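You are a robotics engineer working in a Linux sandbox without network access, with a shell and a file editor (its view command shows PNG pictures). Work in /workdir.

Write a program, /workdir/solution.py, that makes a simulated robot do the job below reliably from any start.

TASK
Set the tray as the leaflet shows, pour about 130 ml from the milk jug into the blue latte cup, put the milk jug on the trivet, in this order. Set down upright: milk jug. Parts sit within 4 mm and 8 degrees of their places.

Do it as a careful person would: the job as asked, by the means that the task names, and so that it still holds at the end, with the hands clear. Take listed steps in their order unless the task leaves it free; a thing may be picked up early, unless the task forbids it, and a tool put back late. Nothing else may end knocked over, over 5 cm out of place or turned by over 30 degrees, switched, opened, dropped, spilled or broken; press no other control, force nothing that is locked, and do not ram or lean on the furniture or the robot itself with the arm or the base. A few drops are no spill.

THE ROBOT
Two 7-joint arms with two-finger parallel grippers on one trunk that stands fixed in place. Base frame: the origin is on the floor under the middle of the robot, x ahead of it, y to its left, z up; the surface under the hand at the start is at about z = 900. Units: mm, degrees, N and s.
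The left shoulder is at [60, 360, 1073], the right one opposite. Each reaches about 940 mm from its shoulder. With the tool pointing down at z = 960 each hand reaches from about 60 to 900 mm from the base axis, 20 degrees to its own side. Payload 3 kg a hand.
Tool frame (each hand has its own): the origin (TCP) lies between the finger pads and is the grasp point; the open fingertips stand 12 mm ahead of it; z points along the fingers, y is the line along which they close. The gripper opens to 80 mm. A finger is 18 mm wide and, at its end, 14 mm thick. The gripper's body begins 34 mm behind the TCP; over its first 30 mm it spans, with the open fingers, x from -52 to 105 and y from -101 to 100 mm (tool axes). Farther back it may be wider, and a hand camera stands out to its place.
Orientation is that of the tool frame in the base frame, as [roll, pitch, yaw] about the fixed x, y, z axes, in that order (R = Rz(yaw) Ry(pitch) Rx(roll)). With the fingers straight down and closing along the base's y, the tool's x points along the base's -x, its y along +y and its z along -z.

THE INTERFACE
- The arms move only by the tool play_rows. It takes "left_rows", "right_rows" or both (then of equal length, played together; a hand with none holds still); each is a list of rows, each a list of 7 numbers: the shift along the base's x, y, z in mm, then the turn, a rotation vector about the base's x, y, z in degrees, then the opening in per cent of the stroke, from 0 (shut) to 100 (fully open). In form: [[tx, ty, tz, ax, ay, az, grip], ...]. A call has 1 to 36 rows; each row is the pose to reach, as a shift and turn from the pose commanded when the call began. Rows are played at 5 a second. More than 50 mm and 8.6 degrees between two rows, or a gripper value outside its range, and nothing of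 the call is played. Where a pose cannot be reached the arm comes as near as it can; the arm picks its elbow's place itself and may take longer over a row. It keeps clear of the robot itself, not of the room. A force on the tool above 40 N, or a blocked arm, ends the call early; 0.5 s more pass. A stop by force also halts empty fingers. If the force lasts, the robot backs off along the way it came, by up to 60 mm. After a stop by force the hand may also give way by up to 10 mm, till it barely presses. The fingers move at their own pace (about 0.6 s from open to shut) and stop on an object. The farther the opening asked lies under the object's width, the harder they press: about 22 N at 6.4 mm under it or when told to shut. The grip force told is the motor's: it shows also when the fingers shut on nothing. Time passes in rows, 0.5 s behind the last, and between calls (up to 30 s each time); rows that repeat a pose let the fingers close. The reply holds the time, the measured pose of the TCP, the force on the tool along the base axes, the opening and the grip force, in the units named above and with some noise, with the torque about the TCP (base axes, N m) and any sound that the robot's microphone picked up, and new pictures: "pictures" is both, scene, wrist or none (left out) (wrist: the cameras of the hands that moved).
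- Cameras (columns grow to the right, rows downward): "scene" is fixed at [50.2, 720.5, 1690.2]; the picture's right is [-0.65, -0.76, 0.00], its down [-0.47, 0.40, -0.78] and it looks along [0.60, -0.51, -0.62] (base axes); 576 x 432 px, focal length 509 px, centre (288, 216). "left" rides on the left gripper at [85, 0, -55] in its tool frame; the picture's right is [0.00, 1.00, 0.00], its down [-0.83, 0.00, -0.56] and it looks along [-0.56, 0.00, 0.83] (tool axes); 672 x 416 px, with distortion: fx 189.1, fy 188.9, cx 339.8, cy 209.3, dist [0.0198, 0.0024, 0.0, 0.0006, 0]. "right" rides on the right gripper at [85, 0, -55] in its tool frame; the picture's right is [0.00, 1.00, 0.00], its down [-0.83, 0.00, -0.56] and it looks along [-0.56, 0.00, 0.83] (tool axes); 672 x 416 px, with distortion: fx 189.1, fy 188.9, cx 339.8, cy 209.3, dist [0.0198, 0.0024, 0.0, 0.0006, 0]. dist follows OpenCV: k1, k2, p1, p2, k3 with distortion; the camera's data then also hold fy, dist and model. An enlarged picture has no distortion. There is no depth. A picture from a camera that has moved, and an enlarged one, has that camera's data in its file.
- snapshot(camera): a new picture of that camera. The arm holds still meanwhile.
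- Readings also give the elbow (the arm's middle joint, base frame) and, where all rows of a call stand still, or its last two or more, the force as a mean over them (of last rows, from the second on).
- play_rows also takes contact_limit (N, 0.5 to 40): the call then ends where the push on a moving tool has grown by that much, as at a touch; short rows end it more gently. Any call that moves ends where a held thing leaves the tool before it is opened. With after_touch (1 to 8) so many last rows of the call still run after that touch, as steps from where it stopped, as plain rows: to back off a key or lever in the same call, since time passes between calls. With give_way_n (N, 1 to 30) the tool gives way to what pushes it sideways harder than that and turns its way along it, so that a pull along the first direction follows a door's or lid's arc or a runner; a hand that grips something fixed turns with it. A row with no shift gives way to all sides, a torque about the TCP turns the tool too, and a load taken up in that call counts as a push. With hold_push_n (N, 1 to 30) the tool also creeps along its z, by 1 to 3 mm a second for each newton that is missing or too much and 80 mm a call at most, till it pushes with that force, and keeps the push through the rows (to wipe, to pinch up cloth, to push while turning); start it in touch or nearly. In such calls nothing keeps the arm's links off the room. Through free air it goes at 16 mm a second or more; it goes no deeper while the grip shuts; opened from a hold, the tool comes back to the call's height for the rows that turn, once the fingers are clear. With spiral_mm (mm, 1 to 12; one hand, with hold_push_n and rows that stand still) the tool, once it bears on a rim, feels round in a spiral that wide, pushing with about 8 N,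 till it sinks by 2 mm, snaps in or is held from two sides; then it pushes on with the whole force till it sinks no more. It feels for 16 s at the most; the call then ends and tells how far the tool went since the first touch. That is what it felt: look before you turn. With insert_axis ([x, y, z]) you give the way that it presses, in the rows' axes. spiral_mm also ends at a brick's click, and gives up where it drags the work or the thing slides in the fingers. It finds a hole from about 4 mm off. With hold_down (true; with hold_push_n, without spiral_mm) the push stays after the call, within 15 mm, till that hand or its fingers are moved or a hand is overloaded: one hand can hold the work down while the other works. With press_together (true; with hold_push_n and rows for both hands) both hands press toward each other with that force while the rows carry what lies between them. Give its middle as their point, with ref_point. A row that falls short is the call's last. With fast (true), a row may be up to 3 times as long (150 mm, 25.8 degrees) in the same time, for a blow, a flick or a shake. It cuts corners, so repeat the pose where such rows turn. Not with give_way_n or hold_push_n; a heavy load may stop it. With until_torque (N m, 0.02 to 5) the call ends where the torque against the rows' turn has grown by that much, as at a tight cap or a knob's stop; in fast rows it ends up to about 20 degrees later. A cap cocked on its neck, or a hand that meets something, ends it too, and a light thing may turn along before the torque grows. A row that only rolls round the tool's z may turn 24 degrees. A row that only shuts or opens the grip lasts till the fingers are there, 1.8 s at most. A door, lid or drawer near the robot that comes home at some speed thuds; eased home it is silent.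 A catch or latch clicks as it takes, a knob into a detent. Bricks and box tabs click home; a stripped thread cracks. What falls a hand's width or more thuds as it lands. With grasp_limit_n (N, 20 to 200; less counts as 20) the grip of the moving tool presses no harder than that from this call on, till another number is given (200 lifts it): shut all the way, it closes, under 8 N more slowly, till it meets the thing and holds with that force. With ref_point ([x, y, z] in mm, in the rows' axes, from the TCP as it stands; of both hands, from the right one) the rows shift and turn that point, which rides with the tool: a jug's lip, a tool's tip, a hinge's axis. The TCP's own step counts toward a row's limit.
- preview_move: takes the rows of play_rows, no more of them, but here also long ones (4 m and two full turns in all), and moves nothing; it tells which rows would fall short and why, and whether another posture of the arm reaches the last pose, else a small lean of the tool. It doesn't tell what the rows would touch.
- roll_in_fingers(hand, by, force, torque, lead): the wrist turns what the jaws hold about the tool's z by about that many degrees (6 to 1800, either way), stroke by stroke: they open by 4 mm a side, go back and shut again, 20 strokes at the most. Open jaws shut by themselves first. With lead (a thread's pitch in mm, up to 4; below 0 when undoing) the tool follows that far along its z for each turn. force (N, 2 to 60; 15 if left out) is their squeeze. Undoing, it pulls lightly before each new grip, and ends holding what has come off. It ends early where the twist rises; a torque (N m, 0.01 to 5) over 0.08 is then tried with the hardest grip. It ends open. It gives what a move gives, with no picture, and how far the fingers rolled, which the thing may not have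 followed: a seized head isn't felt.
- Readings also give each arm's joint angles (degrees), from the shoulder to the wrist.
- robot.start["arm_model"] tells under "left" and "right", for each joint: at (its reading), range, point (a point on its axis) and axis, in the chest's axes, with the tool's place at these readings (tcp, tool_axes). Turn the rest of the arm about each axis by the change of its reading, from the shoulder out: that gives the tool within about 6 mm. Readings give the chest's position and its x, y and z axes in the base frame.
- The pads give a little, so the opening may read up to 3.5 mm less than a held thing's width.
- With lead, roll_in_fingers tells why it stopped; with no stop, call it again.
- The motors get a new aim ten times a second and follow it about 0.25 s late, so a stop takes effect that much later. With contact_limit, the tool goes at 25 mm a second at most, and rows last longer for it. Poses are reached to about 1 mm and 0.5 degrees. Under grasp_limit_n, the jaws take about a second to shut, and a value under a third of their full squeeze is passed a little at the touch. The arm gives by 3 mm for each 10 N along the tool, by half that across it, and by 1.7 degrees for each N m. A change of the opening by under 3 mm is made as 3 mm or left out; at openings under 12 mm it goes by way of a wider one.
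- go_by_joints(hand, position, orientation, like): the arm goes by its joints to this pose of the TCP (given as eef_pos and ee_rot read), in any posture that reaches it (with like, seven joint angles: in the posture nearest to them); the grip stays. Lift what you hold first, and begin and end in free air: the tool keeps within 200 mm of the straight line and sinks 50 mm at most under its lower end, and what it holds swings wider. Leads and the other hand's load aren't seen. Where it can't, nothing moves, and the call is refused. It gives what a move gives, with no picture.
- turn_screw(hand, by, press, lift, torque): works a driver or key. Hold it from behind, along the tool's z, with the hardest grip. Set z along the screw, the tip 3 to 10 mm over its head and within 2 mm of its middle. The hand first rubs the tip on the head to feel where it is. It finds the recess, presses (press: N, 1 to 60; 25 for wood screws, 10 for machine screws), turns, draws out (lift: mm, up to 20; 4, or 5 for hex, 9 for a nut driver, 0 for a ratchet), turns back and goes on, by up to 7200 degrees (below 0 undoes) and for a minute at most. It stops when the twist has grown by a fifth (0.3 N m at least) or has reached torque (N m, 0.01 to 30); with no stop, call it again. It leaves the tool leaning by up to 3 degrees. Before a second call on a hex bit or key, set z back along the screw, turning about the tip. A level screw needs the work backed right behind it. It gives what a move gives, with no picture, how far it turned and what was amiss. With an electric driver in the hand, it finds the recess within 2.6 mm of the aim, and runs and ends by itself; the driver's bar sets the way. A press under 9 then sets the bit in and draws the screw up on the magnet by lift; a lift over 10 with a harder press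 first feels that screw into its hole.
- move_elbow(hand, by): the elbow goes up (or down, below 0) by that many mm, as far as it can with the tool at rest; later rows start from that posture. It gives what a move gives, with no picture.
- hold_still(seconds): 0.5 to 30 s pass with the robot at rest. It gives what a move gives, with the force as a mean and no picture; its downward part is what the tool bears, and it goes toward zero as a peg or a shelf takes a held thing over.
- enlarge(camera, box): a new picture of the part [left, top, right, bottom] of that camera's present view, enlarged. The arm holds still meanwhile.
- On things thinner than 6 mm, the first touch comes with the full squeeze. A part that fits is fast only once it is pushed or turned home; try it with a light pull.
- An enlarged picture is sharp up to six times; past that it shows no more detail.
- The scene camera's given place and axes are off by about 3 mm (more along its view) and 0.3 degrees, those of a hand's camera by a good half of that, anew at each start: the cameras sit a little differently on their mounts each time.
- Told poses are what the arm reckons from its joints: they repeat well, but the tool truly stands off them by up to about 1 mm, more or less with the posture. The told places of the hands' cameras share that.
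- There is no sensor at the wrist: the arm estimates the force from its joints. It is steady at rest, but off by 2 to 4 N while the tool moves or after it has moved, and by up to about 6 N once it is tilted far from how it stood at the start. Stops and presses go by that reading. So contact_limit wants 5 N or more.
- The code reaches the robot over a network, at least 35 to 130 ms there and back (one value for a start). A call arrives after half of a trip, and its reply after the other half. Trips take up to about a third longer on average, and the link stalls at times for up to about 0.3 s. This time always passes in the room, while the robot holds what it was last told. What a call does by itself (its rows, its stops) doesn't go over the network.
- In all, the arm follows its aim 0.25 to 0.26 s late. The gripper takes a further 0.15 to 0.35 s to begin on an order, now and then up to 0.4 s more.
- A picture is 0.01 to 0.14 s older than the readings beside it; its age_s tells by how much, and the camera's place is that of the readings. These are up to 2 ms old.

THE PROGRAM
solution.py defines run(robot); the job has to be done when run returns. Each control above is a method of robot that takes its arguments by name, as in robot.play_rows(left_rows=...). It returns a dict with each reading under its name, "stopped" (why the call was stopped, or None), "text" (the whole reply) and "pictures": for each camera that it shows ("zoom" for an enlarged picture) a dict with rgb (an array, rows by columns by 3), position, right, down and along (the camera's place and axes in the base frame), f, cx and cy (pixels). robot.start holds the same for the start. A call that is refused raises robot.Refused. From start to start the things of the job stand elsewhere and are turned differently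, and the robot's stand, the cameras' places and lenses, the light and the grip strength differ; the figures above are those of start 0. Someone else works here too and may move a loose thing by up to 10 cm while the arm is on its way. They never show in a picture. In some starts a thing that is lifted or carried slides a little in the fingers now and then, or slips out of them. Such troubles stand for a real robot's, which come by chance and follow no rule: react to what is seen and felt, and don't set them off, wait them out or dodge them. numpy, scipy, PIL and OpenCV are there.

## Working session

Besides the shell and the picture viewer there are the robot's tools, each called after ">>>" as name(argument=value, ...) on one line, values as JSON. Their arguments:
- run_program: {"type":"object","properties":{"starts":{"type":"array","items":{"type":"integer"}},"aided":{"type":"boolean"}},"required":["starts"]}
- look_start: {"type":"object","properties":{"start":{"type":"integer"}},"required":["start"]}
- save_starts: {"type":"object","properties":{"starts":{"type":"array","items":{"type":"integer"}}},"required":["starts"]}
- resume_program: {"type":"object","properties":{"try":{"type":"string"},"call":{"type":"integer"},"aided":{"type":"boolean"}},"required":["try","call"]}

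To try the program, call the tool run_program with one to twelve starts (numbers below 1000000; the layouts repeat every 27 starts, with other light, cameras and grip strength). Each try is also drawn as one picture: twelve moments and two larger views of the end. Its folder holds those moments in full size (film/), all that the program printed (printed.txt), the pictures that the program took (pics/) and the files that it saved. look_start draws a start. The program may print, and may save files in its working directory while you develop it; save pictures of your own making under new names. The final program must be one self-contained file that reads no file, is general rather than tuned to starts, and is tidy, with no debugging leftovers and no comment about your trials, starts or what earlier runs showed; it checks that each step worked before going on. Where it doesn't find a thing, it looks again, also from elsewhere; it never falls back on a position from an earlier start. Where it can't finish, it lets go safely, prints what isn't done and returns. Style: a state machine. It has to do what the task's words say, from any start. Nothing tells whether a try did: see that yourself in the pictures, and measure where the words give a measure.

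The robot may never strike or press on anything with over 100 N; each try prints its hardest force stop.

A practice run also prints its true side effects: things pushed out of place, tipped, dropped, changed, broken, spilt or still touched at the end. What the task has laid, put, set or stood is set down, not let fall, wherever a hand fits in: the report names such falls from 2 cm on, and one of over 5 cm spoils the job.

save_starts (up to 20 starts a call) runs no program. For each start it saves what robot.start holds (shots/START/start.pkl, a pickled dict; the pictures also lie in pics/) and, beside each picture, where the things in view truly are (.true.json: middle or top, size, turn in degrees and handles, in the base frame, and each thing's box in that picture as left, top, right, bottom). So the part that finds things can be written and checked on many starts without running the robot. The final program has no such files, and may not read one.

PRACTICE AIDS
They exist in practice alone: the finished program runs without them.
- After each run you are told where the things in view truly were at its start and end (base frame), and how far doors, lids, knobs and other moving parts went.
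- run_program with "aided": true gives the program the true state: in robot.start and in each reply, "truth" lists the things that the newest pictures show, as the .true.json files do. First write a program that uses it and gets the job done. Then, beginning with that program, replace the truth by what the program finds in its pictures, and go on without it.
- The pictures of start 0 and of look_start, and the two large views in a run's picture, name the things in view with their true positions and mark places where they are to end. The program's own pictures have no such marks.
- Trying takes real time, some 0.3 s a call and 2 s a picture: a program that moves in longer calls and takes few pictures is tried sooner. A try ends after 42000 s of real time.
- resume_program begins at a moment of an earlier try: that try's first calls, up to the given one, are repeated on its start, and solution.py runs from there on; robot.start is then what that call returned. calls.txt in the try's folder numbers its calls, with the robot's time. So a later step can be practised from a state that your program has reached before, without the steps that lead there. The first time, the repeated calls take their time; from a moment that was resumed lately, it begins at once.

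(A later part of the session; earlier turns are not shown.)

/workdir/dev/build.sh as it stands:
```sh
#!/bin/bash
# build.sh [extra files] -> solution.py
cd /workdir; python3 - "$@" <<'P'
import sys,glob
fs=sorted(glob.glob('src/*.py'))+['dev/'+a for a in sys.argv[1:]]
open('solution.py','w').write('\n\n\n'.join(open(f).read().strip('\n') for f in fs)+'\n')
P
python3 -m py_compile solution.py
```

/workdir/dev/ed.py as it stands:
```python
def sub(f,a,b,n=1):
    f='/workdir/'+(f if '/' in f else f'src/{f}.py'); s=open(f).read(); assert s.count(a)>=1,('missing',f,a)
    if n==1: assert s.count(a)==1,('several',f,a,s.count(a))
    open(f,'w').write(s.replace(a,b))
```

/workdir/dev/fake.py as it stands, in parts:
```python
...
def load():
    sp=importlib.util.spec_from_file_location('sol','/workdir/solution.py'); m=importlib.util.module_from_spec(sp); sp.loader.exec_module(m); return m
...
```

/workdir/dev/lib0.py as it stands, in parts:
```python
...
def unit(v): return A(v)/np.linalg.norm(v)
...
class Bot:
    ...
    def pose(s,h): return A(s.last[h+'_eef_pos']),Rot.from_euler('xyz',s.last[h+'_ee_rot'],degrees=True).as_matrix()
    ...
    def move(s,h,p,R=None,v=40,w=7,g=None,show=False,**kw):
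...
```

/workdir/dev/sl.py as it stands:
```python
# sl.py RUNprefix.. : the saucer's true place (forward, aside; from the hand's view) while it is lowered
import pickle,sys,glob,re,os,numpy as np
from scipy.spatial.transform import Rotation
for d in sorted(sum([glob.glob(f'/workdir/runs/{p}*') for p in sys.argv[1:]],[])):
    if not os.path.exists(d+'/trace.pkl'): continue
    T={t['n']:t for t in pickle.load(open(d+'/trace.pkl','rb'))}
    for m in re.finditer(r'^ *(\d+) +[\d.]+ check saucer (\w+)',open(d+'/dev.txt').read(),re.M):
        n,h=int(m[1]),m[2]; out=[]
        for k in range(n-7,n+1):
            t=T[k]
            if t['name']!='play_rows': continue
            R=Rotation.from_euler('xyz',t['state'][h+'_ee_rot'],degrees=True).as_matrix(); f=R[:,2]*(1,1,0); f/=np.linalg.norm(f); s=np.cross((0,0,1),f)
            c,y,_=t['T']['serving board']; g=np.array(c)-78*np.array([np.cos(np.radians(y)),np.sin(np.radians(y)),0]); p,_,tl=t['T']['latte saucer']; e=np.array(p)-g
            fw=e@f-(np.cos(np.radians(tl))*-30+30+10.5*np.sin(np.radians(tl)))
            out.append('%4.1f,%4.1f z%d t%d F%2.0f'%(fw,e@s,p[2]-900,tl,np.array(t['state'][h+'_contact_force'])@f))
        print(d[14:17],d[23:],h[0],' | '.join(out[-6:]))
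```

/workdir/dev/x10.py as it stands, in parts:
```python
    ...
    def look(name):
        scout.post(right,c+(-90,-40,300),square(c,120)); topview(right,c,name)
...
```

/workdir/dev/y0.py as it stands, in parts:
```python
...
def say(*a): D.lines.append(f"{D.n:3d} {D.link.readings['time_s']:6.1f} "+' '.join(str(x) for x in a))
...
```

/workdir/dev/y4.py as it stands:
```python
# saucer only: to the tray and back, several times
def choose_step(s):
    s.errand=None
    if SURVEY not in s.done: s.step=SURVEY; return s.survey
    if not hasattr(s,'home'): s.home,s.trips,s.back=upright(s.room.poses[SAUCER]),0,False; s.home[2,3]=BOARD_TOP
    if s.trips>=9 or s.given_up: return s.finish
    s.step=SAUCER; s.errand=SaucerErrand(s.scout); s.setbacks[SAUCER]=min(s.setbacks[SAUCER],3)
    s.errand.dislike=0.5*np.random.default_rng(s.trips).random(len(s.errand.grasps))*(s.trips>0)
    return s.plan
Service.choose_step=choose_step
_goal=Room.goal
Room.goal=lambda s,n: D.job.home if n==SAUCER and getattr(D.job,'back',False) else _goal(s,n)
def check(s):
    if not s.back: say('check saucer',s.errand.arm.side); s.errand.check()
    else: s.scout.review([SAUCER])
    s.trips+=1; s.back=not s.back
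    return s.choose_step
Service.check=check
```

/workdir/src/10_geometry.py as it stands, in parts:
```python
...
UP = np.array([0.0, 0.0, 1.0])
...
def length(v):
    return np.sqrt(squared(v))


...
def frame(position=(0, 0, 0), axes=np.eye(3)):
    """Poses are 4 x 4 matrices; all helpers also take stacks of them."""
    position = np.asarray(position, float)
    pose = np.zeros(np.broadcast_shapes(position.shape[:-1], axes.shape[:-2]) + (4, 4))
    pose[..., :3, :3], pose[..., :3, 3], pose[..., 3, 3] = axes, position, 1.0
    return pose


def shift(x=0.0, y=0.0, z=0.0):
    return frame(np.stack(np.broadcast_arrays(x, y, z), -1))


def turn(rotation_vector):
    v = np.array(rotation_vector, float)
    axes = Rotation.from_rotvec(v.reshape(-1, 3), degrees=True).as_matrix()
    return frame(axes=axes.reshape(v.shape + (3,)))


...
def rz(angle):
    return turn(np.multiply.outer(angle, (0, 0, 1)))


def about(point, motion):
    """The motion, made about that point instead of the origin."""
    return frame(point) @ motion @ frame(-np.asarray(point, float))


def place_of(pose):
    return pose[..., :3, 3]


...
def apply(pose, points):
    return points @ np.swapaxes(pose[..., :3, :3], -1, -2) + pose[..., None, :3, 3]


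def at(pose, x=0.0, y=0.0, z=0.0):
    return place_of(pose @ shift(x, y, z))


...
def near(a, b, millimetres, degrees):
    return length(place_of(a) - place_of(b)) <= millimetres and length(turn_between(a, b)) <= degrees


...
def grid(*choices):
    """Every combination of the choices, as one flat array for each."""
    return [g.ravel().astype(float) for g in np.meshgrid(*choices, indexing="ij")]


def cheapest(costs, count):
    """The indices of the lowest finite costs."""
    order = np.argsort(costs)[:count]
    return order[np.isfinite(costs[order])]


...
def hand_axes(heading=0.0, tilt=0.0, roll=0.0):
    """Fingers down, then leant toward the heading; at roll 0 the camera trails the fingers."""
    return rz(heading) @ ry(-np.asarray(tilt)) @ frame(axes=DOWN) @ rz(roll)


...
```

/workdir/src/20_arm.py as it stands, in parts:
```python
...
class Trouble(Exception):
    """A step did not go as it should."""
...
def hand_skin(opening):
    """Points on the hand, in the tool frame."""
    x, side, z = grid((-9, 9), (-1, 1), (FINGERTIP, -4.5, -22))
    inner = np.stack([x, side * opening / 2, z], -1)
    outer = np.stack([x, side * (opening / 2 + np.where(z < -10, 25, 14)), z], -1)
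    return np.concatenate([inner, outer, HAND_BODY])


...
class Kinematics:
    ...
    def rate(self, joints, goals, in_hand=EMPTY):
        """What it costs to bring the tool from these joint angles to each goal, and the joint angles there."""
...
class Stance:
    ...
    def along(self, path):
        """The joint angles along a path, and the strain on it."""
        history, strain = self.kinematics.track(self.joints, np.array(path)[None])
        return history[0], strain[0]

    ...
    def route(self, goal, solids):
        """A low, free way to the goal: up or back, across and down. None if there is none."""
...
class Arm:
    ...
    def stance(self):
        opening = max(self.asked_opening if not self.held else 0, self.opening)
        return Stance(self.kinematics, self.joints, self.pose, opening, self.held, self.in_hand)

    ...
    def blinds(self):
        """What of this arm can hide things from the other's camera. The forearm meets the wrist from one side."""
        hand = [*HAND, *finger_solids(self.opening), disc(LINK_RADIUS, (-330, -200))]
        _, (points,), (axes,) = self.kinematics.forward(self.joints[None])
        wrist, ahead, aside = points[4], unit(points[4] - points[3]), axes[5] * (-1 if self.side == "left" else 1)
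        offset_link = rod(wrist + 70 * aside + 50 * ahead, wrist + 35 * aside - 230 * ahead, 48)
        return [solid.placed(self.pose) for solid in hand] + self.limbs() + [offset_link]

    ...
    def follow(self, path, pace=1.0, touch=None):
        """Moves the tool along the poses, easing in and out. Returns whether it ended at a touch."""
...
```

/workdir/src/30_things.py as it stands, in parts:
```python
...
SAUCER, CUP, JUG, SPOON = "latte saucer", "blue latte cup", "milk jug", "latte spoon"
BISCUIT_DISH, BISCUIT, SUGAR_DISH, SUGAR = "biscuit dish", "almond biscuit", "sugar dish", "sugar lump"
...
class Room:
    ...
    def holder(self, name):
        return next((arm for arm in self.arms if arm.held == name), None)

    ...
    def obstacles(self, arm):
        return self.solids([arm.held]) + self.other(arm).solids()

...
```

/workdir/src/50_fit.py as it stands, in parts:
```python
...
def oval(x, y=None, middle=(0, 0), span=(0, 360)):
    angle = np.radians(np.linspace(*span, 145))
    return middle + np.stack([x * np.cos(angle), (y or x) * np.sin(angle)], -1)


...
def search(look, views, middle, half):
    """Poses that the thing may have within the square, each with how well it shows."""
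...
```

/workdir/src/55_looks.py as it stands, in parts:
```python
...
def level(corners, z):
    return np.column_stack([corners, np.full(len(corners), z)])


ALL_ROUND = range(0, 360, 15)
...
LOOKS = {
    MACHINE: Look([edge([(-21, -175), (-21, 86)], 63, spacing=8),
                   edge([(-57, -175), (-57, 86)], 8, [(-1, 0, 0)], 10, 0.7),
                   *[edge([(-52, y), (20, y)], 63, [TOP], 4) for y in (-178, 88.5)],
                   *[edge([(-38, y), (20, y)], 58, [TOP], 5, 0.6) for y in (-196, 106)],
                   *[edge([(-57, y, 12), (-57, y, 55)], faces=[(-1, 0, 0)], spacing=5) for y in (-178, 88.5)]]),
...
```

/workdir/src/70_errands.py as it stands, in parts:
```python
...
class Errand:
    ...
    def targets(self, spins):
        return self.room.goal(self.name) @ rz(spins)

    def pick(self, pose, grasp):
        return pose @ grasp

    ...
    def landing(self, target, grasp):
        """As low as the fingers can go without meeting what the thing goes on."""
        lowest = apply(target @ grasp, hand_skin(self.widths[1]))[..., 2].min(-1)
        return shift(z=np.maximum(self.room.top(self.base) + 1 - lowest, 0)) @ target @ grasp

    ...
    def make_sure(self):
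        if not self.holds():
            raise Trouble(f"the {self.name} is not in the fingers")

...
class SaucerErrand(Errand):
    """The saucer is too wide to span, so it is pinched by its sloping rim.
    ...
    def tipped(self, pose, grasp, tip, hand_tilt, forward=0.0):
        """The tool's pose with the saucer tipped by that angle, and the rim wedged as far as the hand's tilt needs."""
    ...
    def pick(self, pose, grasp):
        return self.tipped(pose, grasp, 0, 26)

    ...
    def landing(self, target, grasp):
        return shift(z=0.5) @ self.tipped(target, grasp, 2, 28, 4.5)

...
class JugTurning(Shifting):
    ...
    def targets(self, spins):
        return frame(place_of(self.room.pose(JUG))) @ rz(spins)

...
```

```bash
cd /workdir; cp -r src src_ctx11a; cat dev/ed.py; cat dev/pt.sh; cd dev; python3 - <<'E'
from ed import sub
sub('70_errands','''        for i in cheapest(costs + arm.kinematics.rate(arm.joints, landings, arm.in_hand)[0], 5):
            if self.room.move(arm, [self.hover(targets[i], grip)], self.pace):
                self.spin = self.spins[i]
                return
        raise Trouble(f"there is no way to the place of the {self.name}")
''','''        for i in cheapest(costs + arm.kinematics.rate(arm.joints, landings, arm.in_hand)[0], 5):
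            way = arm.stance.route(self.hover(targets[i], grip), self.room.obstacles(arm))
            if way is not None:
                self.spin = self.spins[i]
                return way
        raise Trouble(f"there is no way to the place of the {self.name}")

    def carry(self):
        self.arm.follow(self.way_on(), self.pace)
''')
sub('70_errands','''    def carry(self):
        """Brings the thing over its place."""
''','''    def way_on(self):
        """The way that brings the thing over its place."""
''')
sub('70_errands','''    SLOPE = 73

    def __init__(self, scout):
        spin, roll = grid(ALL_ROUND, (90, -90))
        super().__init__(SAUCER, scout, rz(spin) @ shift(-70, 0, 19.5) @ hand_axes(0, self.SLOPE, roll), 0, 20, (0, 12))
''','''    SLOPE, LEG, DEPTHS = 73, 65, (3, 0)

    def __init__(self, scout):
        spin, roll, depth = grid(ALL_ROUND, (90, -90), self.DEPTHS)
        grasps = rz(spin) @ shift(-70, 0, 19.5) @ hand_axes(0, self.SLOPE, roll) @ shift(z=depth)
        super().__init__(SAUCER, scout, grasps, (depth.max() - depth) / 3, 21, (0, 16))
''')
sub('70_errands','''        gape = 13 * np.sin(np.radians(wedge)) + 3 * np.cos(np.radians(wedge)) - 3
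''','''        bite = 13 + 70 + grasp[..., :1, 3]
        gape = bite * np.sin(np.radians(wedge)) + 3 * np.cos(np.radians(wedge)) - 3
''')
sub('70_errands','''        return shift(z=0.5) @ self.tipped(target, grasp, 2, 28, 4.5)

    def hover(self, target, grasp):
        """High enough for the far rim to clear the tray, should the saucer sag."""
        return shift(z=self.rise) @ self.tipped(target, grasp, 22, 51)
''','''        return self.tipped(target, grasp, 2, 28, 3.2)

    def hover(self, target, grasp):
        """The higher, the more the saucer sags."""
        tool = self.tipped(target, grasp, 22, 51)
        if not self.room.holder(SAUCER):
            return shift(z=self.rise) @ tool
        rim = apply(tool @ self.arm.in_hand, level(oval(70), 18))
        return shift(z=self.rise + max(place_of(target)[2] - rim[:, 2].min(), 0)) @ tool
''')
sub('70_errands','''    def lower(self):
        """The foot's far edge''','''    def carry(self):
        """Goes by short legs with a look after each, since a saucer that sags would plough the tray along."""
        arm, way, planned = self.arm, self.way_on(), self.arm.in_hand
        while len(way):
            count = max(1, np.cumprod(length(place_of(way) - place_of(arm.pose)) < self.LEG).sum())
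            arm.follow(way[:count], self.pace)
            way = way[count:]
            self.make_sure()
            if not near(arm.in_hand, planned, 8, 6):
                way, planned = self.way_on(), arm.in_hand

    def lower(self):
        """The foot's far edge''')
sub('70_errands','''        path = [shift(z=0.5) @ self.tipped(target, grip, *step) for step in ((17, 46, -3), (11, 40, 3))]
''','''        path = [self.tipped(target, grip, *step) for step in ((17, 46, -3), (11, 40, 2.4))]
''')
sub('50_fit','''def best_fit(''','''def sags(pose, look, pinch):
    """The poses that a thing takes as it slides out a little and swings down about the pinch."""
    outward = unit(at(pose, *look.middle) - pinch)
    return about(pinch, turn(np.outer(range(4, 50, 4), unit(np.cross(UP, outward))))) @ frame(3 * outward) @ pose


def best_fit(''')
sub('60_scout','''        look, belief, blinds = LOOKS[name], self.room.pose(name), self.blinds(name)
''','''        look, belief, blinds, holder = LOOKS[name], self.room.pose(name), self.blinds(name), self.room.holder(name)
''')
sub('60_scout','''bool(look.lean or self.room.holder(name))''','''bool(look.lean or holder)''')
sub('60_scout','''if self.room.holder(name) and look.size < 40:''','''if holder and look.size < 40:''')
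sub('60_scout','''        rival = best_fit''','''        if holder and name == SAUCER:
            starts = np.concatenate([starts, sags(belief, look, at(holder.pose, z=10))])
        rival = best_fit''')
sub('60_scout','''name == SUGAR and not self.room.holder(name) else''','''name == SUGAR and not holder else''')
E
cat plan_test.py; cat fake.py | head -80
```

```text
def sub(f,a,b,n=1):
    f='/workdir/'+(f if '/' in f else f'src/{f}.py'); s=open(f).read(); assert s.count(a)>=1,('missing',f,a)
    if n==1: assert s.count(a)==1,('several',f,a,s.count(a))
    open(f,'w').write(s.replace(a,b))
cd /workdir; export OMP_NUM_THREADS=1 OPENBLAS_NUM_THREADS=1
(python3 ${1:-dev/plan_test.py} $(seq 0 13) > tmp/o1 2>&1 &  python3 ${1:-dev/plan_test.py} $(seq 14 26) > tmp/o2 2>&1; wait); cat tmp/o1 tmp/o2 | cut -c1-200 | uniq | sed 's/Done, with.*//' | paste -s -d' ' | sed 's/ calls [0-9]* relax [0-9]* t [0-9]* cpu \([0-9]*\) */\n/g; s/  */ /g' | cut -c1-330
# whole state machine on a kinematic fake, vision replaced by truth
import sys,time; sys.path.insert(0,'/workdir/dev')
from fake import *
S=load(); np.set_printoptions(precision=1,suppress=True,linewidth=200)
SIZE_Z={S.TRAY:16,'crockery board':19,S.TRIVET:8,S.SAUCER:21,S.BISCUIT_DISH:22,S.SUGAR_DISH:19,S.BISCUIT:19,S.SUGAR:16,S.SPOON:8,S.CUP:65,S.JUG:110}
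OFFX={S.CUP:17.5,S.JUG:9}; BOARD='crockery board'
WID={S.SAUCER:2,S.BISCUIT_DISH:56.6,S.SUGAR_DISH:46.7,S.BISCUIT:30.8,S.SUGAR:15,S.SPOON:8.9,S.CUP:4.9,S.JUG:2.9}
def true_pose(t,d=None):
    n=t['name']; T=S.frame(t['centre']); tilt=t['tilt'] if n!=S.SUGAR else abs(S.wrapped(t['tilt'],90))
    if tilt>1 and d is not None: T=T@S.turn(np.cross(S.UP,d)*tilt)
    return T@S.rz(t['yaw'] if n!=S.TRIVET else 0)@S.shift(-OFFX.get(n,0),0,-SIZE_Z[n]/2)
def truth(T):
    B=true_pose(T[BOARD]) if BOARD in T else true_pose(T[S.SPOON])@S.shift(41,82,0); P={}
    for n in S.SHAPES:
        l=S.apply(S.inverse(B),S.vec(T[n]['centre'])[None])[0]; k=int(abs(l[1])-120>abs(l[0])-155); P[n]=true_pose(T[n],B[:3,k]*np.sign(l[k]))
    j=T[S.JUG]['centre']; pb=T.get('power button',{'centre':(j[0]+137,j[1]+188)})['centre']
    return P,S.shift(pb[0],pb[1],900)
WHY=[]; _kc=S.crowding
def crowding(solids,points,radius=0.0):
    c=_kc(solids,points,radius)
    if np.isinf(c) and V>1:
        for s in solids:
            if np.isinf(_kc([s],points,radius)):
                g=s.gap(points).min(1)-radius; WHY.append(f"r{radius} solid {S.place_of(s.pose).round()} {s.half.round()} ends {g[0]:.0f} {g[-1]:.0f} min {g.min():.0f}@{g.argmin()}"); break
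    return c
S.crowding=crowding
class F2(Fake):
    def play_rows(s,**k):
        r=super().play_rows(**k); s.calls+=1
        for h in('left','right'):
            if h+'_rows' in k and s.job.errand and s.job.errand.shut and s.job.errand.arm.side==h:
                e=s.job.errand; s.r[h+'_opening']=17.9 if isinstance(e,S.JugTurning) else WID[e.name]; s.r[h+'_grip_force']=10
        return dict(s.r)
    def go_by_joints(s,hand,position,orientation,like):
        P=S.frame(position,S.Rotation.from_euler('xyz',orientation,degrees=True).as_matrix()); s.relaxed+=1
        H,_=s.K[hand].track(S.vec(like),np.array([[P]*4])); s.set(hand,H[0,-1]); return dict(s.r)
    def move_elbow(s,hand,by):
        K=s.K[hand]; q=np.array(s.r[hand+'_joint angles']); P=K.forward(q[None])[0][0]
        for _ in range(200):
            pose,pts,ax=K.forward(q[None]); J=np.concatenate([np.cross(ax,S.place_of(pose)[:,None]-pts)/300,ax],2)[0]
            n=np.linalg.svd(J.T)[2][-1]; d=K.forward((q+n*.5)[None])[1][0,3,2]-pts[0,3,2]
            if abs(d)<0.1: break
            q=K.track(q+n*np.sign(d),P[None,None])[0][0,0]
        s.set(hand,q); return dict(s.r)
def one(n,change=None):
    r=F2(S,n); r.calls=r.relaxed=0; P,M=truth(r.T); out=[]
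    if change: change(P)
    S.Camera.view=lambda s,*p:None; S.Camera.calibrate=lambda s,a,c:None
    def spot(s,name,*a):
        if name not in s.room.poses: s.room.note(name,P[name])
        return True
    S.Scout.spot=spot; S.Scout.track=lambda s,*a:True
    def sm(s,g): s.room.machine=M; return True
    S.Scout.spot_machine=sm
    def crumbs(s):
        v=S.place_of(M)+(-34,-447,0)-S.place_of(s.room.poses[S.TRIVET]); return S.place_of(s.room.poses[S.TRIVET])+S.unit(v)*57 if S.length(v)<95 else None
    S.Scout.crumbs=crumbs
    def measure(s,find_cup=False):
        s.milk=max(s.milk,8.5*(s.tilt-55)+(10 if find_cup and s.milk else 0)); return r.r['time_s']
    S.Pourer.measure=measure
    job=r.job=S.Service(r); ap=job.approach
    def approach():
        e=job.errand; t=S.tilt_of(e.pick(e.resting_pose(),e.grasp)@S.EMPTY); out.append(f"{e.arm.side[0]}{t:.0f}"); return ap()
    job.approach=approach
    post=S.Scout.post
    def p2(s,arm,eye,pts):
        ok=post(s,arm,eye,pts); d=S.length(S.place_of(arm.pose@arm.camera.mount)-eye)
        if not ok or d>(100 if V else 170): out.append(f"[{arm.side[0]} post {ok} {d:.0f}]")
        return ok
    S.Scout.post=p2
    t0=time.time(); print(n,end=' ')
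    try: job.run()
    finally: S.Scout.post=post
    print('   ',*out,'hd',job.pourer.heading,'strain %.1f'%r.worst,'calls',r.calls,'relax',r.relaxed,'t %.0f'%r.r['time_s'],'cpu %.0f'%(time.time()-t0),flush=True)
    return job
V=0
if __name__=='__main__':
    for n in sys.argv[1:]: one(int(n))
# kinematic stand-in for the robot, to test planning offline
import pickle,json,glob,sys,time,importlib.util,numpy as np
def load():
    sp=importlib.util.spec_from_file_location('sol','/workdir/solution.py'); m=importlib.util.module_from_spec(sp); sp.loader.exec_module(m); return m
class Fake:
    class Refused(Exception): pass
    def __init__(s,S,n):
        s.S=S; s.start=pickle.load(open(f'/workdir/shots/{n}/start.pkl','rb')); s.T={}
        for f in glob.glob(f'/workdir/shots/{n}/pics/*.true.json'):
            for t in json.load(open(f))['things']: s.T[t['name']]=t
        s.start['truth']=list(s.T.values()); s.r={k:v for k,v in s.start.items() if k not in('truth','pictures')}; s.r['stopped']=None
        s.K={h:S.Kinematics(s.start,h) for h in('left','right')}; s.worst=0
    def set(s,h,q):
        P=s.K[h].forward(q[None])[0][0]; s.r[h+'_joint angles']=list(q); s.r[h+'_eef_pos']=list(P[:3,3].round(1)); s.r[h+'_ee_rot']=list(s.S.Rotation.from_matrix(P[:3,:3]).as_euler('xyz',degrees=True))
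    def play_rows(s,**k):
        S=s.S
        for h in('left','right'):
            if h+'_rows' not in k: continue
            rows=np.array(k[h+'_rows']); q=np.array(s.r[h+'_joint angles']); P=s.K[h].forward(q[None])[0][0]
            d=np.diff(np.vstack([np.zeros(6),rows[:,:6]]),axis=0); assert len(rows)<=36 and S.length(d[:,:3]).max()<=50,(len(rows),S.length(d[:,:3]).max())
            path=S.frame(P[:3,3]+rows[:,:3],(S.turn(rows[:,3:6])@P)[:,:3,:3]); assert S.length(S.turn_between(np.concatenate([[P],path[:-1]]),path)).max()<=8.6
            H,st=s.K[h].track(q,path[None]); s.set(h,H[0,-1]); s.r[h+'_opening']=rows[-1,6]*.8; s.r['time_s']+=len(rows)*.2+.5; s.worst=max(s.worst,st[0])
        return dict(s.r)
    def snapshot(s,camera): return dict(s.r,pictures={camera:None})
    def enlarge(s,camera,box): return dict(s.r,pictures={'zoom':None})
    def hold_still(s,seconds): return dict(s.r)
```

```bash
cd /workdir/dev; python3 - <<'E'
from ed import sub
sub('70_errands','''                way, planned = self.way_on(), arm.in_hand
''','''                raise Trouble("the saucer has shifted in the fingers")
''')
sub('dev/y4.py','''    s.step=SAUCER; s.errand=SaucerErrand(s.scout); s.setbacks[SAUCER]=min(s.setbacks[SAUCER],3)
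    s.errand.dislike=0.5*np.random.default_rng(s.trips).random(len(s.errand.grasps))*(s.trips>0)
''','''    d=[3,0,5,-4,3,0,-4,0,5][s.trips]; SaucerErrand.DEPTHS=(d,min(d,0)); say('TRIP',s.trips,'depth',d)
    s.step=SAUCER; s.errand=SaucerErrand(s.scout); s.setbacks[SAUCER]=min(s.setbacks[SAUCER],3)
    s.errand.dislike=3*s.errand.dislike+0.5*np.random.default_rng(s.trips).random(len(s.errand.grasps))*(s.trips>0)
''')
E
cd /workdir; export OMP_NUM_THREADS=1 OPENBLAS_NUM_THREADS=1; bash dev/build.sh; python3 dev/plan_test.py 3 17 | cut -c1-200; python3 - <<'E'
import sys; sys.path.insert(0,'dev')
from fake import *
S=load()
e=S.SaucerErrand.__new__(S.SaucerErrand)
for d in (-4,0,3,5):
    g=S.shift(-70,0,19.5)@S.hand_axes(0,73,90)@S.shift(z=d)
    for nm,P,o in (('pick',e.pick(S.frame(),g),21),('land',e.landing(S.frame(),g),24)):
        sk=S.apply(P,S.hand_skin(o)); print(d,nm,S.place_of(P).round(1),'finger low %.1f body low %.1f'%(sk[:24,2].min(),sk[24:,2].min()))
E
bash dev/build.sh y0.py y4.py
```

```text
3 Done, with 129 ml of milk.
    r26 r27 r3 r30 l0 l0 r26 r0 r0 r88 hd -5.0 strain 0.2 calls 177 relax 9 t 307 cpu 20
17 Done, with 129 ml of milk.
    l26 r0 l6 r0 r0 l0 l26 l0 r88 hd -15.0 strain 0.5 calls 172 relax 9 t 310 cpu 19
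-4 pick [-70.6  -0.   28.1] finger low 6.1 body low 14.4
-4 land [-66.9  -0.   31. ] finger low 7.7 body low 13.6
0 pick [-68.   -0.   26.3] finger low 4.3 body low 12.6
0 land [-64.3  -0.   29. ] finger low 5.8 body low 11.6
3 pick [-66.1  -0.   24.9] finger low 3.0 body low 11.2
3 land [-62.3  -0.   27.6] finger low 4.4 body low 10.2
5 pick [-64.8  -0.   24.1] finger low 2.1 body low 10.3
5 land [-61.   -0.   26.7] finger low 3.4 body low 9.3
```

>>> run_program(starts=[44,30,46], aided=true)

```text
start 44: the program ran to its end; ended at 1528 s after 1132 calls; force stops 0; side effects: none; picture: runs/032_start44/film.png
truly, at the start (base frame, mm): serving board middle [601.0, 210.0, 908.0], turned -90.0 degrees; latte saucer middle [687.0, -75.0, 920.0], turned -88.0 degrees; blue latte cup middle [776.0, 284.0, 932.0], turned 110.0 degrees; biscuit dish middle [761.0, -269.0, 921.0], turned 167.0 degrees; sugar dish middle [659.0, -220.0, 919.0], turned -136.0 degrees; almond biscuit middle [519.0, -78.0, 915.0], turned -86.0 degrees; sugar lump middle [511.0, -158.0, 908.0], turned -153.0 degrees; latte spoon middle [568.0, -110.0, 923.0], turned -88.0 degrees; milk jug middle [765.0, 137.0, 955.0], turned -118.0 degrees; trivet middle [888.0, -24.0, 904.0], turned 179.0 degrees; dose dial middle [893.0, 281.0, 1176.0], turned to 60.0 degrees (shut 0.0, open 60.0); power button middle [902.0, 324.0, 1192.0], slid to -0.0 (shut 0.0, open 2.0); grind button middle [896.0, 324.0, 1168.0], slid to -0.0 (shut 0.0, open 2.0); program button middle [899.0, 236.0, 1180.0], slid to -0.0 (shut 0.0, open 2.0); one-cup button middle [899.0, 205.0, 1180.0], slid to -0.0 (shut 0.0, open 2.0); two-cup button middle [899.0, 174.0, 1180.0], slid to -0.0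 (shut 0.0, open 2.0)
truly, at the end (base frame, mm): serving board middle [602.0, 217.0, 908.0], turned -90.0 degrees; latte saucer middle [710.0, 387.0, 920.0], turned -64.0 degrees; blue latte cup middle [782.0, 285.0, 932.0], turned 103.0 degrees; biscuit dish middle [761.0, -269.0, 921.0], turned 167.0 degrees; sugar dish middle [658.0, -220.0, 919.0], turned -136.0 degrees; almond biscuit middle [519.0, -78.0, 915.0], turned -86.0 degrees; sugar lump middle [511.0, -158.0, 908.0], turned -153.0 degrees; latte spoon middle [568.0, -110.0, 923.0], turned -88.0 degrees; milk jug middle [765.0, 137.0, 955.0], turned -118.0 degrees; trivet middle [888.0, -24.0, 904.0], turned 179.0 degrees; dose dial middle [893.0, 281.0, 1176.0], turned to 60.0 degrees (shut 0.0, open 60.0); power button middle [902.0, 324.0, 1192.0], slid to -0.0 (shut 0.0, open 2.0); grind button middle [896.0, 324.0, 1168.0], slid to -0.0 (shut 0.0, open 2.0); program button middle [899.0, 236.0, 1180.0], slid to -0.0 (shut 0.0, open 2.0); one-cup button middle [899.0, 205.0, 1180.0], slid to -0.0 (shut 0.0, open 2.0); two-cup button middle [899.0, 174.0, 1180.0], slid to -0.0 (shut 0.0, open 2.0)
truly, parts that move: dose dial turns from 0 (shut) to 60 (open) degrees: 60 at the start, 60 to 60 on the way, 60 at the end; power button slides from 0 (shut) to 2 (open) mm: -0 at the start, -0 to -0 on the way, -0 at the end; grind button slides from 0 (shut) to 2 (open) mm: -0 at the start, -0 to -0 on the way, -0 at the end; program button slides from 0 (shut) to 2 (open) mm: -0 at the start, -0 to -0 on the way, -0 at the end; one-cup button slides from 0 (shut) to 2 (open) mm: -0 at the start, -0 to -0 on the way, -0 at the end; two-cup button slides from 0 (shut) to 2 (open) mm: -0 at the start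, -0 to -0 on the way, -0 at the end; steam wand turns from 0 (shut) to 45 (open) degrees: -0 at the start, -0 to -0 on the way, -0 at the end; steam dial turns from 0 (shut) to 60 (open) degrees: 0 at the start, 0 to 0 on the way, 0 at the end
ft arm was stopped: stopped in row 3 (left hand): the held thing left the tool; the commanded pose is now the measured one
latte saucer: the left arm was stopped: stopped in row 8 (left hand): the held thing left the tool; the commanded pose is now the measured one
latte saucer: the left arm was stopped: stopped in row 4 (left hand): the held thing left the tool; the commanded pose is now the measured one
latte saucer: the latte saucer is not in the fingers
latte saucer: the left arm was stopped: stopped in row 4 (left hand): the held thing left the tool; the commanded pose is now the measured one
latte saucer: the left arm was stopped: stopped in row 4 (left hand): the held thing left the tool; the commanded pose is now the measured one
latte saucer: the latte saucer is not in the fingers
latte saucer: the left arm was stopped: stopped in row 4 (left hand): the held thing left the tool; the commanded pose is now the measured one
latte saucer: the left arm was stopped: stopped in row 4 (left hand): the held thing left the tool; the commanded pose is now the measured one
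latte saucer: the left arm was stopped: stopped in row 4 (left hand): the held thing left the tool; the commanded pose is now the measured one
latte saucer: the left arm was stopped: stopped in row 4 (left hand): the held thing left the tool; the commanded pose is now the measured one
latte saucer: the left arm was stopped: stopped in row 4 (left hand): the held thing left the tool; the commanded pose is now the measured one
latte saucer: the left arm was stopped: stopped in row 4 (left hand): the held thing left the tool; the commanded pose is now the measured one
latte saucer: the left arm was stopped: stopped in row 4 (left hand): the held thing left the tool; the commanded pose is now the measured one
latte saucer: the left arm was stopped: stopped in row 4 (left hand): the held thing left the tool; the commanded pose is now the measured one
latte saucer: there is no way to take the latte saucer
latte saucer: can't find the latte saucer
latte saucer: can't find the latte saucer
latte saucer: can't find the latte saucer
latte saucer: can't find the latte saucer
Not done: the latte saucer is not in its place; the biscuit dish is not in its place; the almond biscuit is not in its place; the sugar dish is not in its place; the sugar lump is not in its place; the latte spoon is not in its place; the blue latte cup is not in its place; the milk jug is not in its place; the milk is not poured

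start 30: the program ran to its end; ended at 8123 s after 6093 calls; force stops 0; side effects: none; picture: runs/032_start30/film.png
truly, at the start (base frame, mm): serving board middle [485.0, 225.0, 908.0], turned -92.0 degrees; latte saucer middle [560.0, -66.0, 920.0], turned -90.0 degrees; blue latte cup middle [666.0, 290.0, 932.0], turned 104.0 degrees; biscuit dish middle [596.0, -301.0, 918.0], turned -113.0 degrees; sugar dish middle [652.0, -205.0, 915.0], turned -84.0 degrees; almond biscuit middle [466.0, -304.0, 915.0], turned -118.0 degrees; sugar lump middle [461.0, -206.0, 918.0], turned 119.0 degrees; latte spoon middle [440.0, -97.0, 923.0], turned -90.0 degrees; milk jug middle [666.0, 127.0, 955.0], turned -113.0 degrees; trivet middle [747.0, -74.0, 904.0], turned -46.0 degrees; crockery board middle [522.0, -138.0, 909.0], turned -90.0 degrees; dose dial middle [793.0, 281.0, 1176.0], turned to 60.0 degrees (shut 0.0, open 60.0); program button middle [799.0, 236.0, 1180.0], slid to -0.0 (shut 0.0, open 2.0); power button middle [802.0, 324.0, 1192.0], slid to -0.0 (shut 0.0, open 2.0); one-cup button middle [799.0, 205.0, 1180.0], slid to -0.0 (shut 0.0, open 2.0); grind button middle [796.0, 324.0, 1168.0], slid to -0.0 (shut 0.0, open 2.0)
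truly, at the end (base frame, mm): serving board middle [485.0, 261.0, 908.0], turned -91.0 degrees; latte saucer middle [486.0, 340.0, 921.0], turned -96.0 degrees; blue latte cup middle [666.0, 290.0, 932.0], turned 104.0 degrees; biscuit dish middle [597.0, -300.0, 911.0], turned -113.0 degrees; sugar dish middle [667.0, -193.0, 909.0], turned -99.0 degrees; almond biscuit middle [466.0, -303.0, 914.0], turned -120.0 degrees; sugar lump middle [466.0, -174.0, 918.0], turned 120.0 degrees; latte spoon middle [449.0, -84.0, 918.0], turned -59.0 degrees; milk jug middle [659.0, 132.0, 955.0], turned -123.0 degrees; trivet middle [747.0, -74.0, 904.0], turned -46.0 degrees; crockery board middle [525.0, -102.0, 909.0], turned -89.0 degrees; dose dial middle [793.0, 281.0, 1176.0], turned to 60.0 degrees (shut 0.0, open 60.0); program button middle [799.0, 236.0, 1180.0], slid to -0.0 (shut 0.0, open 2.0); power button middle [802.0, 324.0, 1192.0], slid to -0.0 (shut 0.0, open 2.0); one-cup button middle [799.0, 205.0, 1180.0], slid to -0.0 (shut 0.0, open 2.0); grind button middle [796.0, 324.0, 1168.0], slid to -0.0 (shut 0.0, open 2.0)
truly, parts that move: dose dial turns from 0 (shut) to 60 (open) degrees: 60 at the start, 60 to 60 on the way, 60 at the end; program button slides from 0 (shut) to 2 (open) mm: -0 at the start, -0 to -0 on the way, -0 at the end; power button slides from 0 (shut) to 2 (open) mm: -0 at the start, -0 to -0 on the way, -0 at the end; one-cup button slides from 0 (shut) to 2 (open) mm: -0 at the start, -0 to -0 on the way, -0 at the end; grind button slides from 0 (shut) to 2 (open) mm: -0 at the start, -0 to -0 on the way, -0 at the end; two-cup button slides from 0 (shut) to 2 (open) mm: -0 at the start, -0 to -0 on the way, -0 at the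 end; steam wand turns from 0 (shut) to 45 (open) degrees: -0 at the start, -0 to -0 on the way, -0 at the end; steam dial turns from 0 (shut) to 60 (open) degrees: 0 at the start, 0 to 0 on the way, 0 at the end
t arm was stopped: stopped in row 4 (right hand): the held thing left the tool; the commanded pose is now the measured one
latte saucer: the right arm was stopped: stopped in row 4 (right hand): the held thing left the tool; the commanded pose is now the measured one
latte saucer: the latte saucer is not in the fingers
latte saucer: the right arm was stopped: stopped in row 4 (right hand): the held thing left the tool; the commanded pose is now the measured one
latte saucer: the fingers met something beside the latte saucer
latte saucer: the right arm was stopped: stopped in row 4 (right hand): the held thing left the tool; the commanded pose is now the measured one
latte saucer: the right arm was stopped: stopped in row 3 (right hand): the held thing left the tool; the commanded pose is now the measured one
latte saucer: the left arm was stopped: stopped in row 4 (left hand): the held thing left the tool; the commanded pose is now the measured one
latte saucer: the right arm was stopped: stopped in row 4 (right hand): the held thing left the tool; the commanded pose is now the measured one
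latte saucer: the right arm was stopped: stopped in row 4 (right hand): the held thing left the tool; the commanded pose is now the measured one
latte saucer: the left arm was stopped: stopped in row 5 (left hand): the held thing left the tool; the commanded pose is now the measured one
latte saucer: the left arm was stopped: stopped in row 5 (left hand): the held thing left the tool; the commanded pose is now the measured one
latte saucer: the left arm was stopped: stopped in row 4 (left hand): the held thing left the tool; the commanded pose is now the measured one
latte saucer: the left arm was stopped: stopped in row 4 (left hand): the held thing left the tool; the commanded pose is now the measured one
latte saucer: the latte saucer is not in the fingers
latte saucer: the right arm was stopped: stopped in row 4 (right hand): the held thing left the tool; the commanded pose is now the measured one
latte saucer: the right arm was stopped: stopped in row 6 (right hand): the held thing left the tool; the commanded pose is now the measured one
Not done: the latte saucer is not in its place; the biscuit dish is not in its place; the almond biscuit is not in its place; the sugar dish is not in its place; the sugar lump is not in its place; the latte spoon is not in its place; the blue latte cup is not in its place; the milk jug is not in its place; the milk is not poured

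start 46: the program ran to its end; ended at 781 s after 504 calls; force stops 0; side effects: none; picture: runs/032_start46/film.png
truly, at the start (base frame, mm): serving board middle [495.0, 112.0, 908.0], turned -87.0 degrees; latte saucer middle [568.0, -173.0, 920.0], turned -90.0 degrees; blue latte cup middle [676.0, 184.0, 932.0], turned 110.0 degrees; biscuit dish middle [502.0, -398.0, 921.0], turned 100.0 degrees; sugar dish middle [450.0, -318.0, 919.0], turned 1.0 degrees; almond biscuit middle [616.0, -362.0, 920.0], turned -176.0 degrees; sugar lump middle [603.0, -413.0, 912.0], turned -146.0 degrees; latte spoon middle [448.0, -205.0, 923.0], turned -90.0 degrees; milk jug middle [665.0, 37.0, 955.0], turned -118.0 degrees; trivet middle [759.0, -154.0, 904.0], turned -36.0 degrees; power button middle [802.0, 224.0, 1192.0], slid to -0.0 (shut 0.0, open 2.0); grind button middle [796.0, 224.0, 1168.0], slid to -0.0 (shut 0.0, open 2.0); dose dial middle [793.0, 181.0, 1176.0], turned to 60.0 degrees (shut 0.0, open 60.0); program button middle [799.0, 136.0, 1180.0], slid to -0.0 (shut 0.0, open 2.0); one-cup button middle [799.0, 105.0, 1180.0], slid to -0.0 (shut 0.0, open 2.0); two-cup button middle [799.0, 74.0, 1180.0], slid to -0.0 (shut 0.0, open 2.0)
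truly, at the end (base frame, mm): serving board middle [497.0, 125.0, 908.0], turned -88.0 degrees; latte saucer middle [496.0, 202.0, 921.0], turned -167.0 degrees; blue latte cup middle [676.0, 184.0, 932.0], turned 110.0 degrees; biscuit dish middle [502.0, -398.0, 921.0], turned 99.0 degrees; sugar dish middle [451.0, -318.0, 919.0], turned 1.0 degrees; almond biscuit middle [617.0, -363.0, 920.0], turned -176.0 degrees; sugar lump middle [612.0, -421.0, 908.0], turned -140.0 degrees; latte spoon middle [449.0, -205.0, 923.0], turned -90.0 degrees; milk jug middle [665.0, 37.0, 955.0], turned -118.0 degrees; trivet middle [759.0, -154.0, 904.0], turned -36.0 degrees; power button middle [802.0, 224.0, 1192.0], slid to -0.0 (shut 0.0, open 2.0); grind button middle [796.0, 224.0, 1168.0], slid to -0.0 (shut 0.0, open 2.0); dose dial middle [793.0, 181.0, 1176.0], turned to 60.0 degrees (shut 0.0, open 60.0); program button middle [799.0, 136.0, 1180.0], slid to -0.0 (shut 0.0, open 2.0); one-cup button middle [799.0, 105.0, 1180.0], slid to -0.0 (shut 0.0, open 2.0); two-cup button middle [799.0, 74.0, 1180.0], slid to -0.0 (shut 0.0, open 2.0)
truly, parts that move: power button slides from 0 (shut) to 2 (open) mm: -0 at the start, -0 to -0 on the way, -0 at the end; grind button slides from 0 (shut) to 2 (open) mm: -0 at the start, -0 to -0 on the way, -0 at the end; dose dial turns from 0 (shut) to 60 (open) degrees: 60 at the start, 60 to 60 on the way, 60 at the end; program button slides from 0 (shut) to 2 (open) mm: -0 at the start, -0 to -0 on the way, -0 at the end; one-cup button slides from 0 (shut) to 2 (open) mm: -0 at the start, -0 to -0 on the way, -0 at the end; two-cup button slides from 0 (shut) to 2 (open) mm: -0 at the start, -0 to -0 on the way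, -0 at the end; steam wand turns from 0 (shut) to 45 (open) degrees: -0 at the start, -0 to -0 on the way, -0 at the end; steam dial turns from 0 (shut) to 60 (open) degrees: 0 at the start, 0 to 0 on the way, 0 at the end
latte saucer: the saucer has shifted in the fingers
latte saucer: the left arm was stopped: stopped in row 3 (left hand): the held thing left the tool; the commanded pose is now the measured one
latte saucer: the saucer has shifted in the fingers
latte saucer: the right arm was stopped: stopped in row 3 (right hand): the held thing left the tool; the commanded pose is now the measured one
Not done: the latte saucer is not in its place; the biscuit dish is not in its place; the almond biscuit is not in its place; the sugar dish is not in its place; the sugar lump is not in its place; the latte spoon is not in its place; the blue latte cup is not in its place; the milk jug is not in its place; the milk is not poured
```

```bash
cd /workdir; ls -la runs/032_*/log.pkl; cat > dev/sa.py <<'E'
# saucer carries: pinch depth / sag after closing, after the lift, worst on the way and last
import pickle,sys,glob,re,numpy as np
from scipy.spatial.transform import Rotation as R
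for pre in sys.argv[1:]:
  for d in sorted(glob.glob(f'/workdir/runs/{pre}*')):
    try: T=pickle.load(open(d+'/trace.pkl','rb')); L=open(d+'/dev.txt').read().split('\n')
    except Exception: continue
    trip=''; cnt=0
    for l in L:
        m=re.search(r'TRIP (\d+) depth (\S+)',l)
        if m:
            if trip!=f'T{m[1]} D{m[2]}': cnt=0
            trip=f'T{m[1]} D{m[2]}'
        m=re.match(r' *(\d+) +\S+ take saucer (\w+)',l)
        if not m: continue
        n=int(m[1]); h=m[2]; out=[]; cnt+=1
        for t in T[n:n+60]:
            a=t['args']
            if t['name']!='play_rows' or h+'_rows' not in a: continue
            s=t['state']; g=a[h+'_rows'][0][6]
            if g==0:
                c,y,tl=t['T']['latte saucer']; M=R.from_euler('xyz',s[h+'_ee_rot'],degrees=True).as_matrix(); v=(np.array(c)-s[h+'_eef_pos'])@M
                tt=np.degrees(np.arccos(-M[2,2]))
                out.append(f"d{np.linalg.norm(v):.0f},s{tl+tt-73:.0f},o{s[h+'_opening']}"+('!LEFT' if 'left the' in t['text'] else ''))
            elif out: break
        if cnt<5: print(d[-11:].replace('_start',' '),trip,n,h[0],*(out if len(out)<5 else out[:2]+['..%d..'%(len(out)-4),out[-3]]))
E
python3 dev/sa.py 032; python3 dev/sl.py 032
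```

```text
-rw-r--r-- 1 agent agent 861985508 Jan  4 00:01 runs/032_start30/log.pkl
-rw-r--r-- 1 agent agent 194304170 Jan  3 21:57 runs/032_start44/log.pkl
-rw-r--r-- 1 agent agent  83596144 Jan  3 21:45 runs/032_start46/log.pkl
032 30 T0 D3 65 l d72,s-45,o4.4 d79,s-44,o0.0!LEFT
032 30 T0 D3 88 l d70,s-45,o7.2 d74,s-1,o0.8 ..8.. d75,s-1,o0.8
032 30 T1 D0 133 l d71,s-45,o6.4 d76,s-2,o0.8 ..7.. d76,s-1,o0.8
032 30 T2 D5 175 r d71,s-45,o8.0 d94,s-39,o0.0!LEFT
032 30 T2 D5 200 l d70,s-45,o6.8 d75,s-1,o0.4 ..7.. d75,s-1,o0.4
032 30 T3 D-4 245 r d74,s-46,o4.8 d81,s14,o0.8 d81,s18,o0.8 d101,s-17,o0.0!LEFT
032 30 T3 D-4 272 l d73,s-46,o5.2 d80,s14,o0.8 ..1.. d80,s14,o0.8
032 30 T3 D-4 301 r d72,s-46,o5.6 d81,s-44,o0.0!LEFT
032 30 T3 D-4 324 r d73,s-46,o4.0 d81,s-45,o0.0!LEFT
032 30 T4 D3 5606 l d70,s-45,o6.8 d76,s-2,o0.4 ..10.. d76,s-1,o0.4
032 30 T5 D0 5656 r d70,s-45,o6.0 d75,s-1,o0.4 ..9.. d75,s0,o0.4
032 30 T6 D-4 5703 l d72,s-47,o4.8 d81,s-44,o0.0!LEFT
032 30 T6 D-4 5727 r d72,s-46,o4.0 d78,s-44,o0.0!LEFT
032 30 T6 D-4 5750 r d73,s-45,o4.4 d88,s-44,o0.0!LEFT
032 30 T6 D-4 5774 l d73,s-46,o4.4 d79,s-43,o0.0!LEFT
032 30 T7 D0 6003 r d70,s-47,o6.0 d75,s-1,o0.4 ..9.. d76,s-0,o0.4
032 30 T8 D5 6051 l d70,s-45,o7.2 d76,s-1,o0.8 ..8.. d76,s-0,o0.8
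032 44 T0 D3 59 r d72,s-45,o5.4 d82,s-43,o0.0!LEFT
032 44 T0 D3 96 r d70,s-45,o8.3 d77,s1,o1.0 ..8.. d77,s0,o0.8
032 44 T1 D0 142 l d70,s-46,o5.9 d75,s-2,o0.5 ..7.. d75,s-2,o0.5
032 44 T2 D5 186 l d70,s-47,o5.9 d75,s-1,o0.5 ..9.. d75,s-1,o0.5
032 44 T3 D-4 231 l d73,s-46,o4.0 d75,s-45,o0.0!LEFT
032 44 T3 D-4 256 r d73,s-46,o3.5 d79,s13,o0.6 ..2.. d80,s15,o0.6
032 44 T3 D-4 288 r d73,s-47,o3.8 d80,s-45,o0.0!LEFT
032 44 T3 D-4 312 r d72,s-47,o4.5 d92,s-44,o0.0!LEFT
032 46 T0 D3 61 r d71,s-46,o7.5 d76,s1,o1.2 ..8.. d77,s1,o0.9
032 46 T1 D0 109 l d71,s-46,o7.5 d76,s1,o1.2 ..7.. d77,s1,o0.9
032 46 T2 D5 152 l d70,s-46,o7.5 d81,s16,o0.9 d119,s-21,o0.0!LEFT
032 46 T2 D5 177 l d70,s-46,o8.1 d75,s-0,o1.2 ..7.. d75,s-1,o1.2
032 46 T3 D-4 218 l d73,s-46,o5.2 d78,s2,o0.6 ..6.. d78,s2,o0.6
032 46 T4 D3 260 l d72,s-47,o4.6 d77,s1,o0.6 ..6.. d77,s2,o0.6
032 46 T5 D0 303 l d70,s-47,o6.7 d75,s-0,o0.6 ..8.. d74,s0,o0.6
032 46 T6 D-4 347 r d72,s-47,o4.6 d77,s1,o0.6 ..8.. d79,s0,o0.6
032 46 T7 D0 393 l d70,s-46,o7.5 d76,s-0,o0.9 ..8.. d75,s0,o0.9
032 46 T8 D5 436 r d70,s-45,o7.5 d80,s15,o0.6 d133,s-22,o0.0!LEFT
032 46 T8 D5 462 r d71,s-46,o7.5 d76,s1,o0.9 ..8.. d75,s-1,o0.9
032 30 l -6.9, 0.7 z37 t24 F-1 |  0.9, 1.0 z24 t5 F-3 | -0.6, 0.7 z23 t3 F 0 |  0.1,-0.3 z21 t0 F 0 |  0.1,-0.3 z21 t0 F 0 |  0.1,-0.3 z21 t0 F-1
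032 30 l -6.4, 1.8 z37 t25 F-1 | -0.1, 0.8 z24 t5 F-2 |  0.9,-0.2 z22 t1 F-0 |  0.1,-0.3 z21 t0 F-0 |  0.1,-0.3 z21 t0 F-0 |  0.1,-0.3 z21 t0 F 0
032 30 l -5.8,-0.4 z38 t24 F-2 |  0.4,-1.5 z23 t4 F-3 |  1.1,-0.5 z21 t0 F-1 |  1.1,-0.5 z21 t0 F-1 |  1.1,-0.5 z21 t0 F-1 |  1.1,-0.5 z21 t0 F 0
032 30 l -7.2, 1.6 z36 t24 F-2 |  0.9, 0.8 z23 t3 F-6 |  1.5, 0.8 z21 t0 F-1 |  1.5, 0.8 z21 t0 F-1 |  1.5, 0.8 z21 t0 F-1 |  1.5, 0.8 z21 t0 F-0
032 30 l -6.0,-0.8 z36 t24 F-0 |  0.2, 0.2 z23 t4 F-4 |  1.0, 0.2 z21 t0 F-1 |  1.0, 0.2 z21 t0 F-1 |  1.0, 0.2 z21 t0 F-1 |  1.0, 0.2 z21 t0 F-0
032 44 r -10.2, 0.0 z37 t25 F 1 |  1.6,-0.1 z23 t2 F-2 |  1.0,-0.0 z21 t0 F-0 |  1.0,-0.0 z21 t0 F-0 |  1.0,-0.0 z21 t0 F-0 |  1.0,-0.0 z21 t0 F 1
032 44 l -6.2, 0.8 z35 t24 F-2 |  0.6,-0.0 z23 t3 F-4 |  1.2,-0.0 z21 t0 F-1 |  1.2,-0.0 z21 t0 F-1 |  1.2,-0.0 z21 t0 F-1 |  1.2,-0.0 z21 t0 F-0
032 46 r -9.2,-0.1 z37 t25 F 1 |  0.6,-0.8 z23 t3 F-0 |  1.1, 0.2 z21 t0 F 0 |  1.1, 0.2 z21 t0 F 0 |  1.1, 0.2 z21 t0 F 0 |  1.1, 0.2 z21 t0 F 2
032 46 l -6.7,-0.0 z36 t24 F-0 |  1.1, 0.9 z24 t4 F-3 |  0.8, 0.4 z22 t1 F 2 |  1.0, 0.4 z21 t0 F 2 |  1.0, 0.4 z21 t0 F 2 |  1.0, 0.4 z21 t0 F 2
032 46 l -1.9, 0.1 z35 t23 F 0 |  0.9,-0.1 z23 t2 F-2 |  0.8, 0.7 z21 t0 F 2 |  0.8, 0.7 z21 t0 F 2 |  0.8, 0.7 z21 t0 F 2 |  0.8, 0.7 z21 t0 F 1
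032 46 r -7.1, 1.6 z36 t24 F-1 |  1.8, 0.2 z23 t3 F-3 |  1.1,-0.2 z21 t0 F-1 |  1.1,-0.2 z21 t0 F-1 |  1.1,-0.2 z21 t0 F-1 |  1.1,-0.2 z21 t0 F-1
032 46 r -3.7,-1.0 z35 t24 F-0 |  0.8, 0.6 z24 t4 F-1 |  1.9,-0.4 z21 t0 F 0 |  1.9,-0.4 z21 t0 F-0 |  1.9,-0.4 z21 t0 F-0 |  1.9,-0.4 z21 t0 F 1
```

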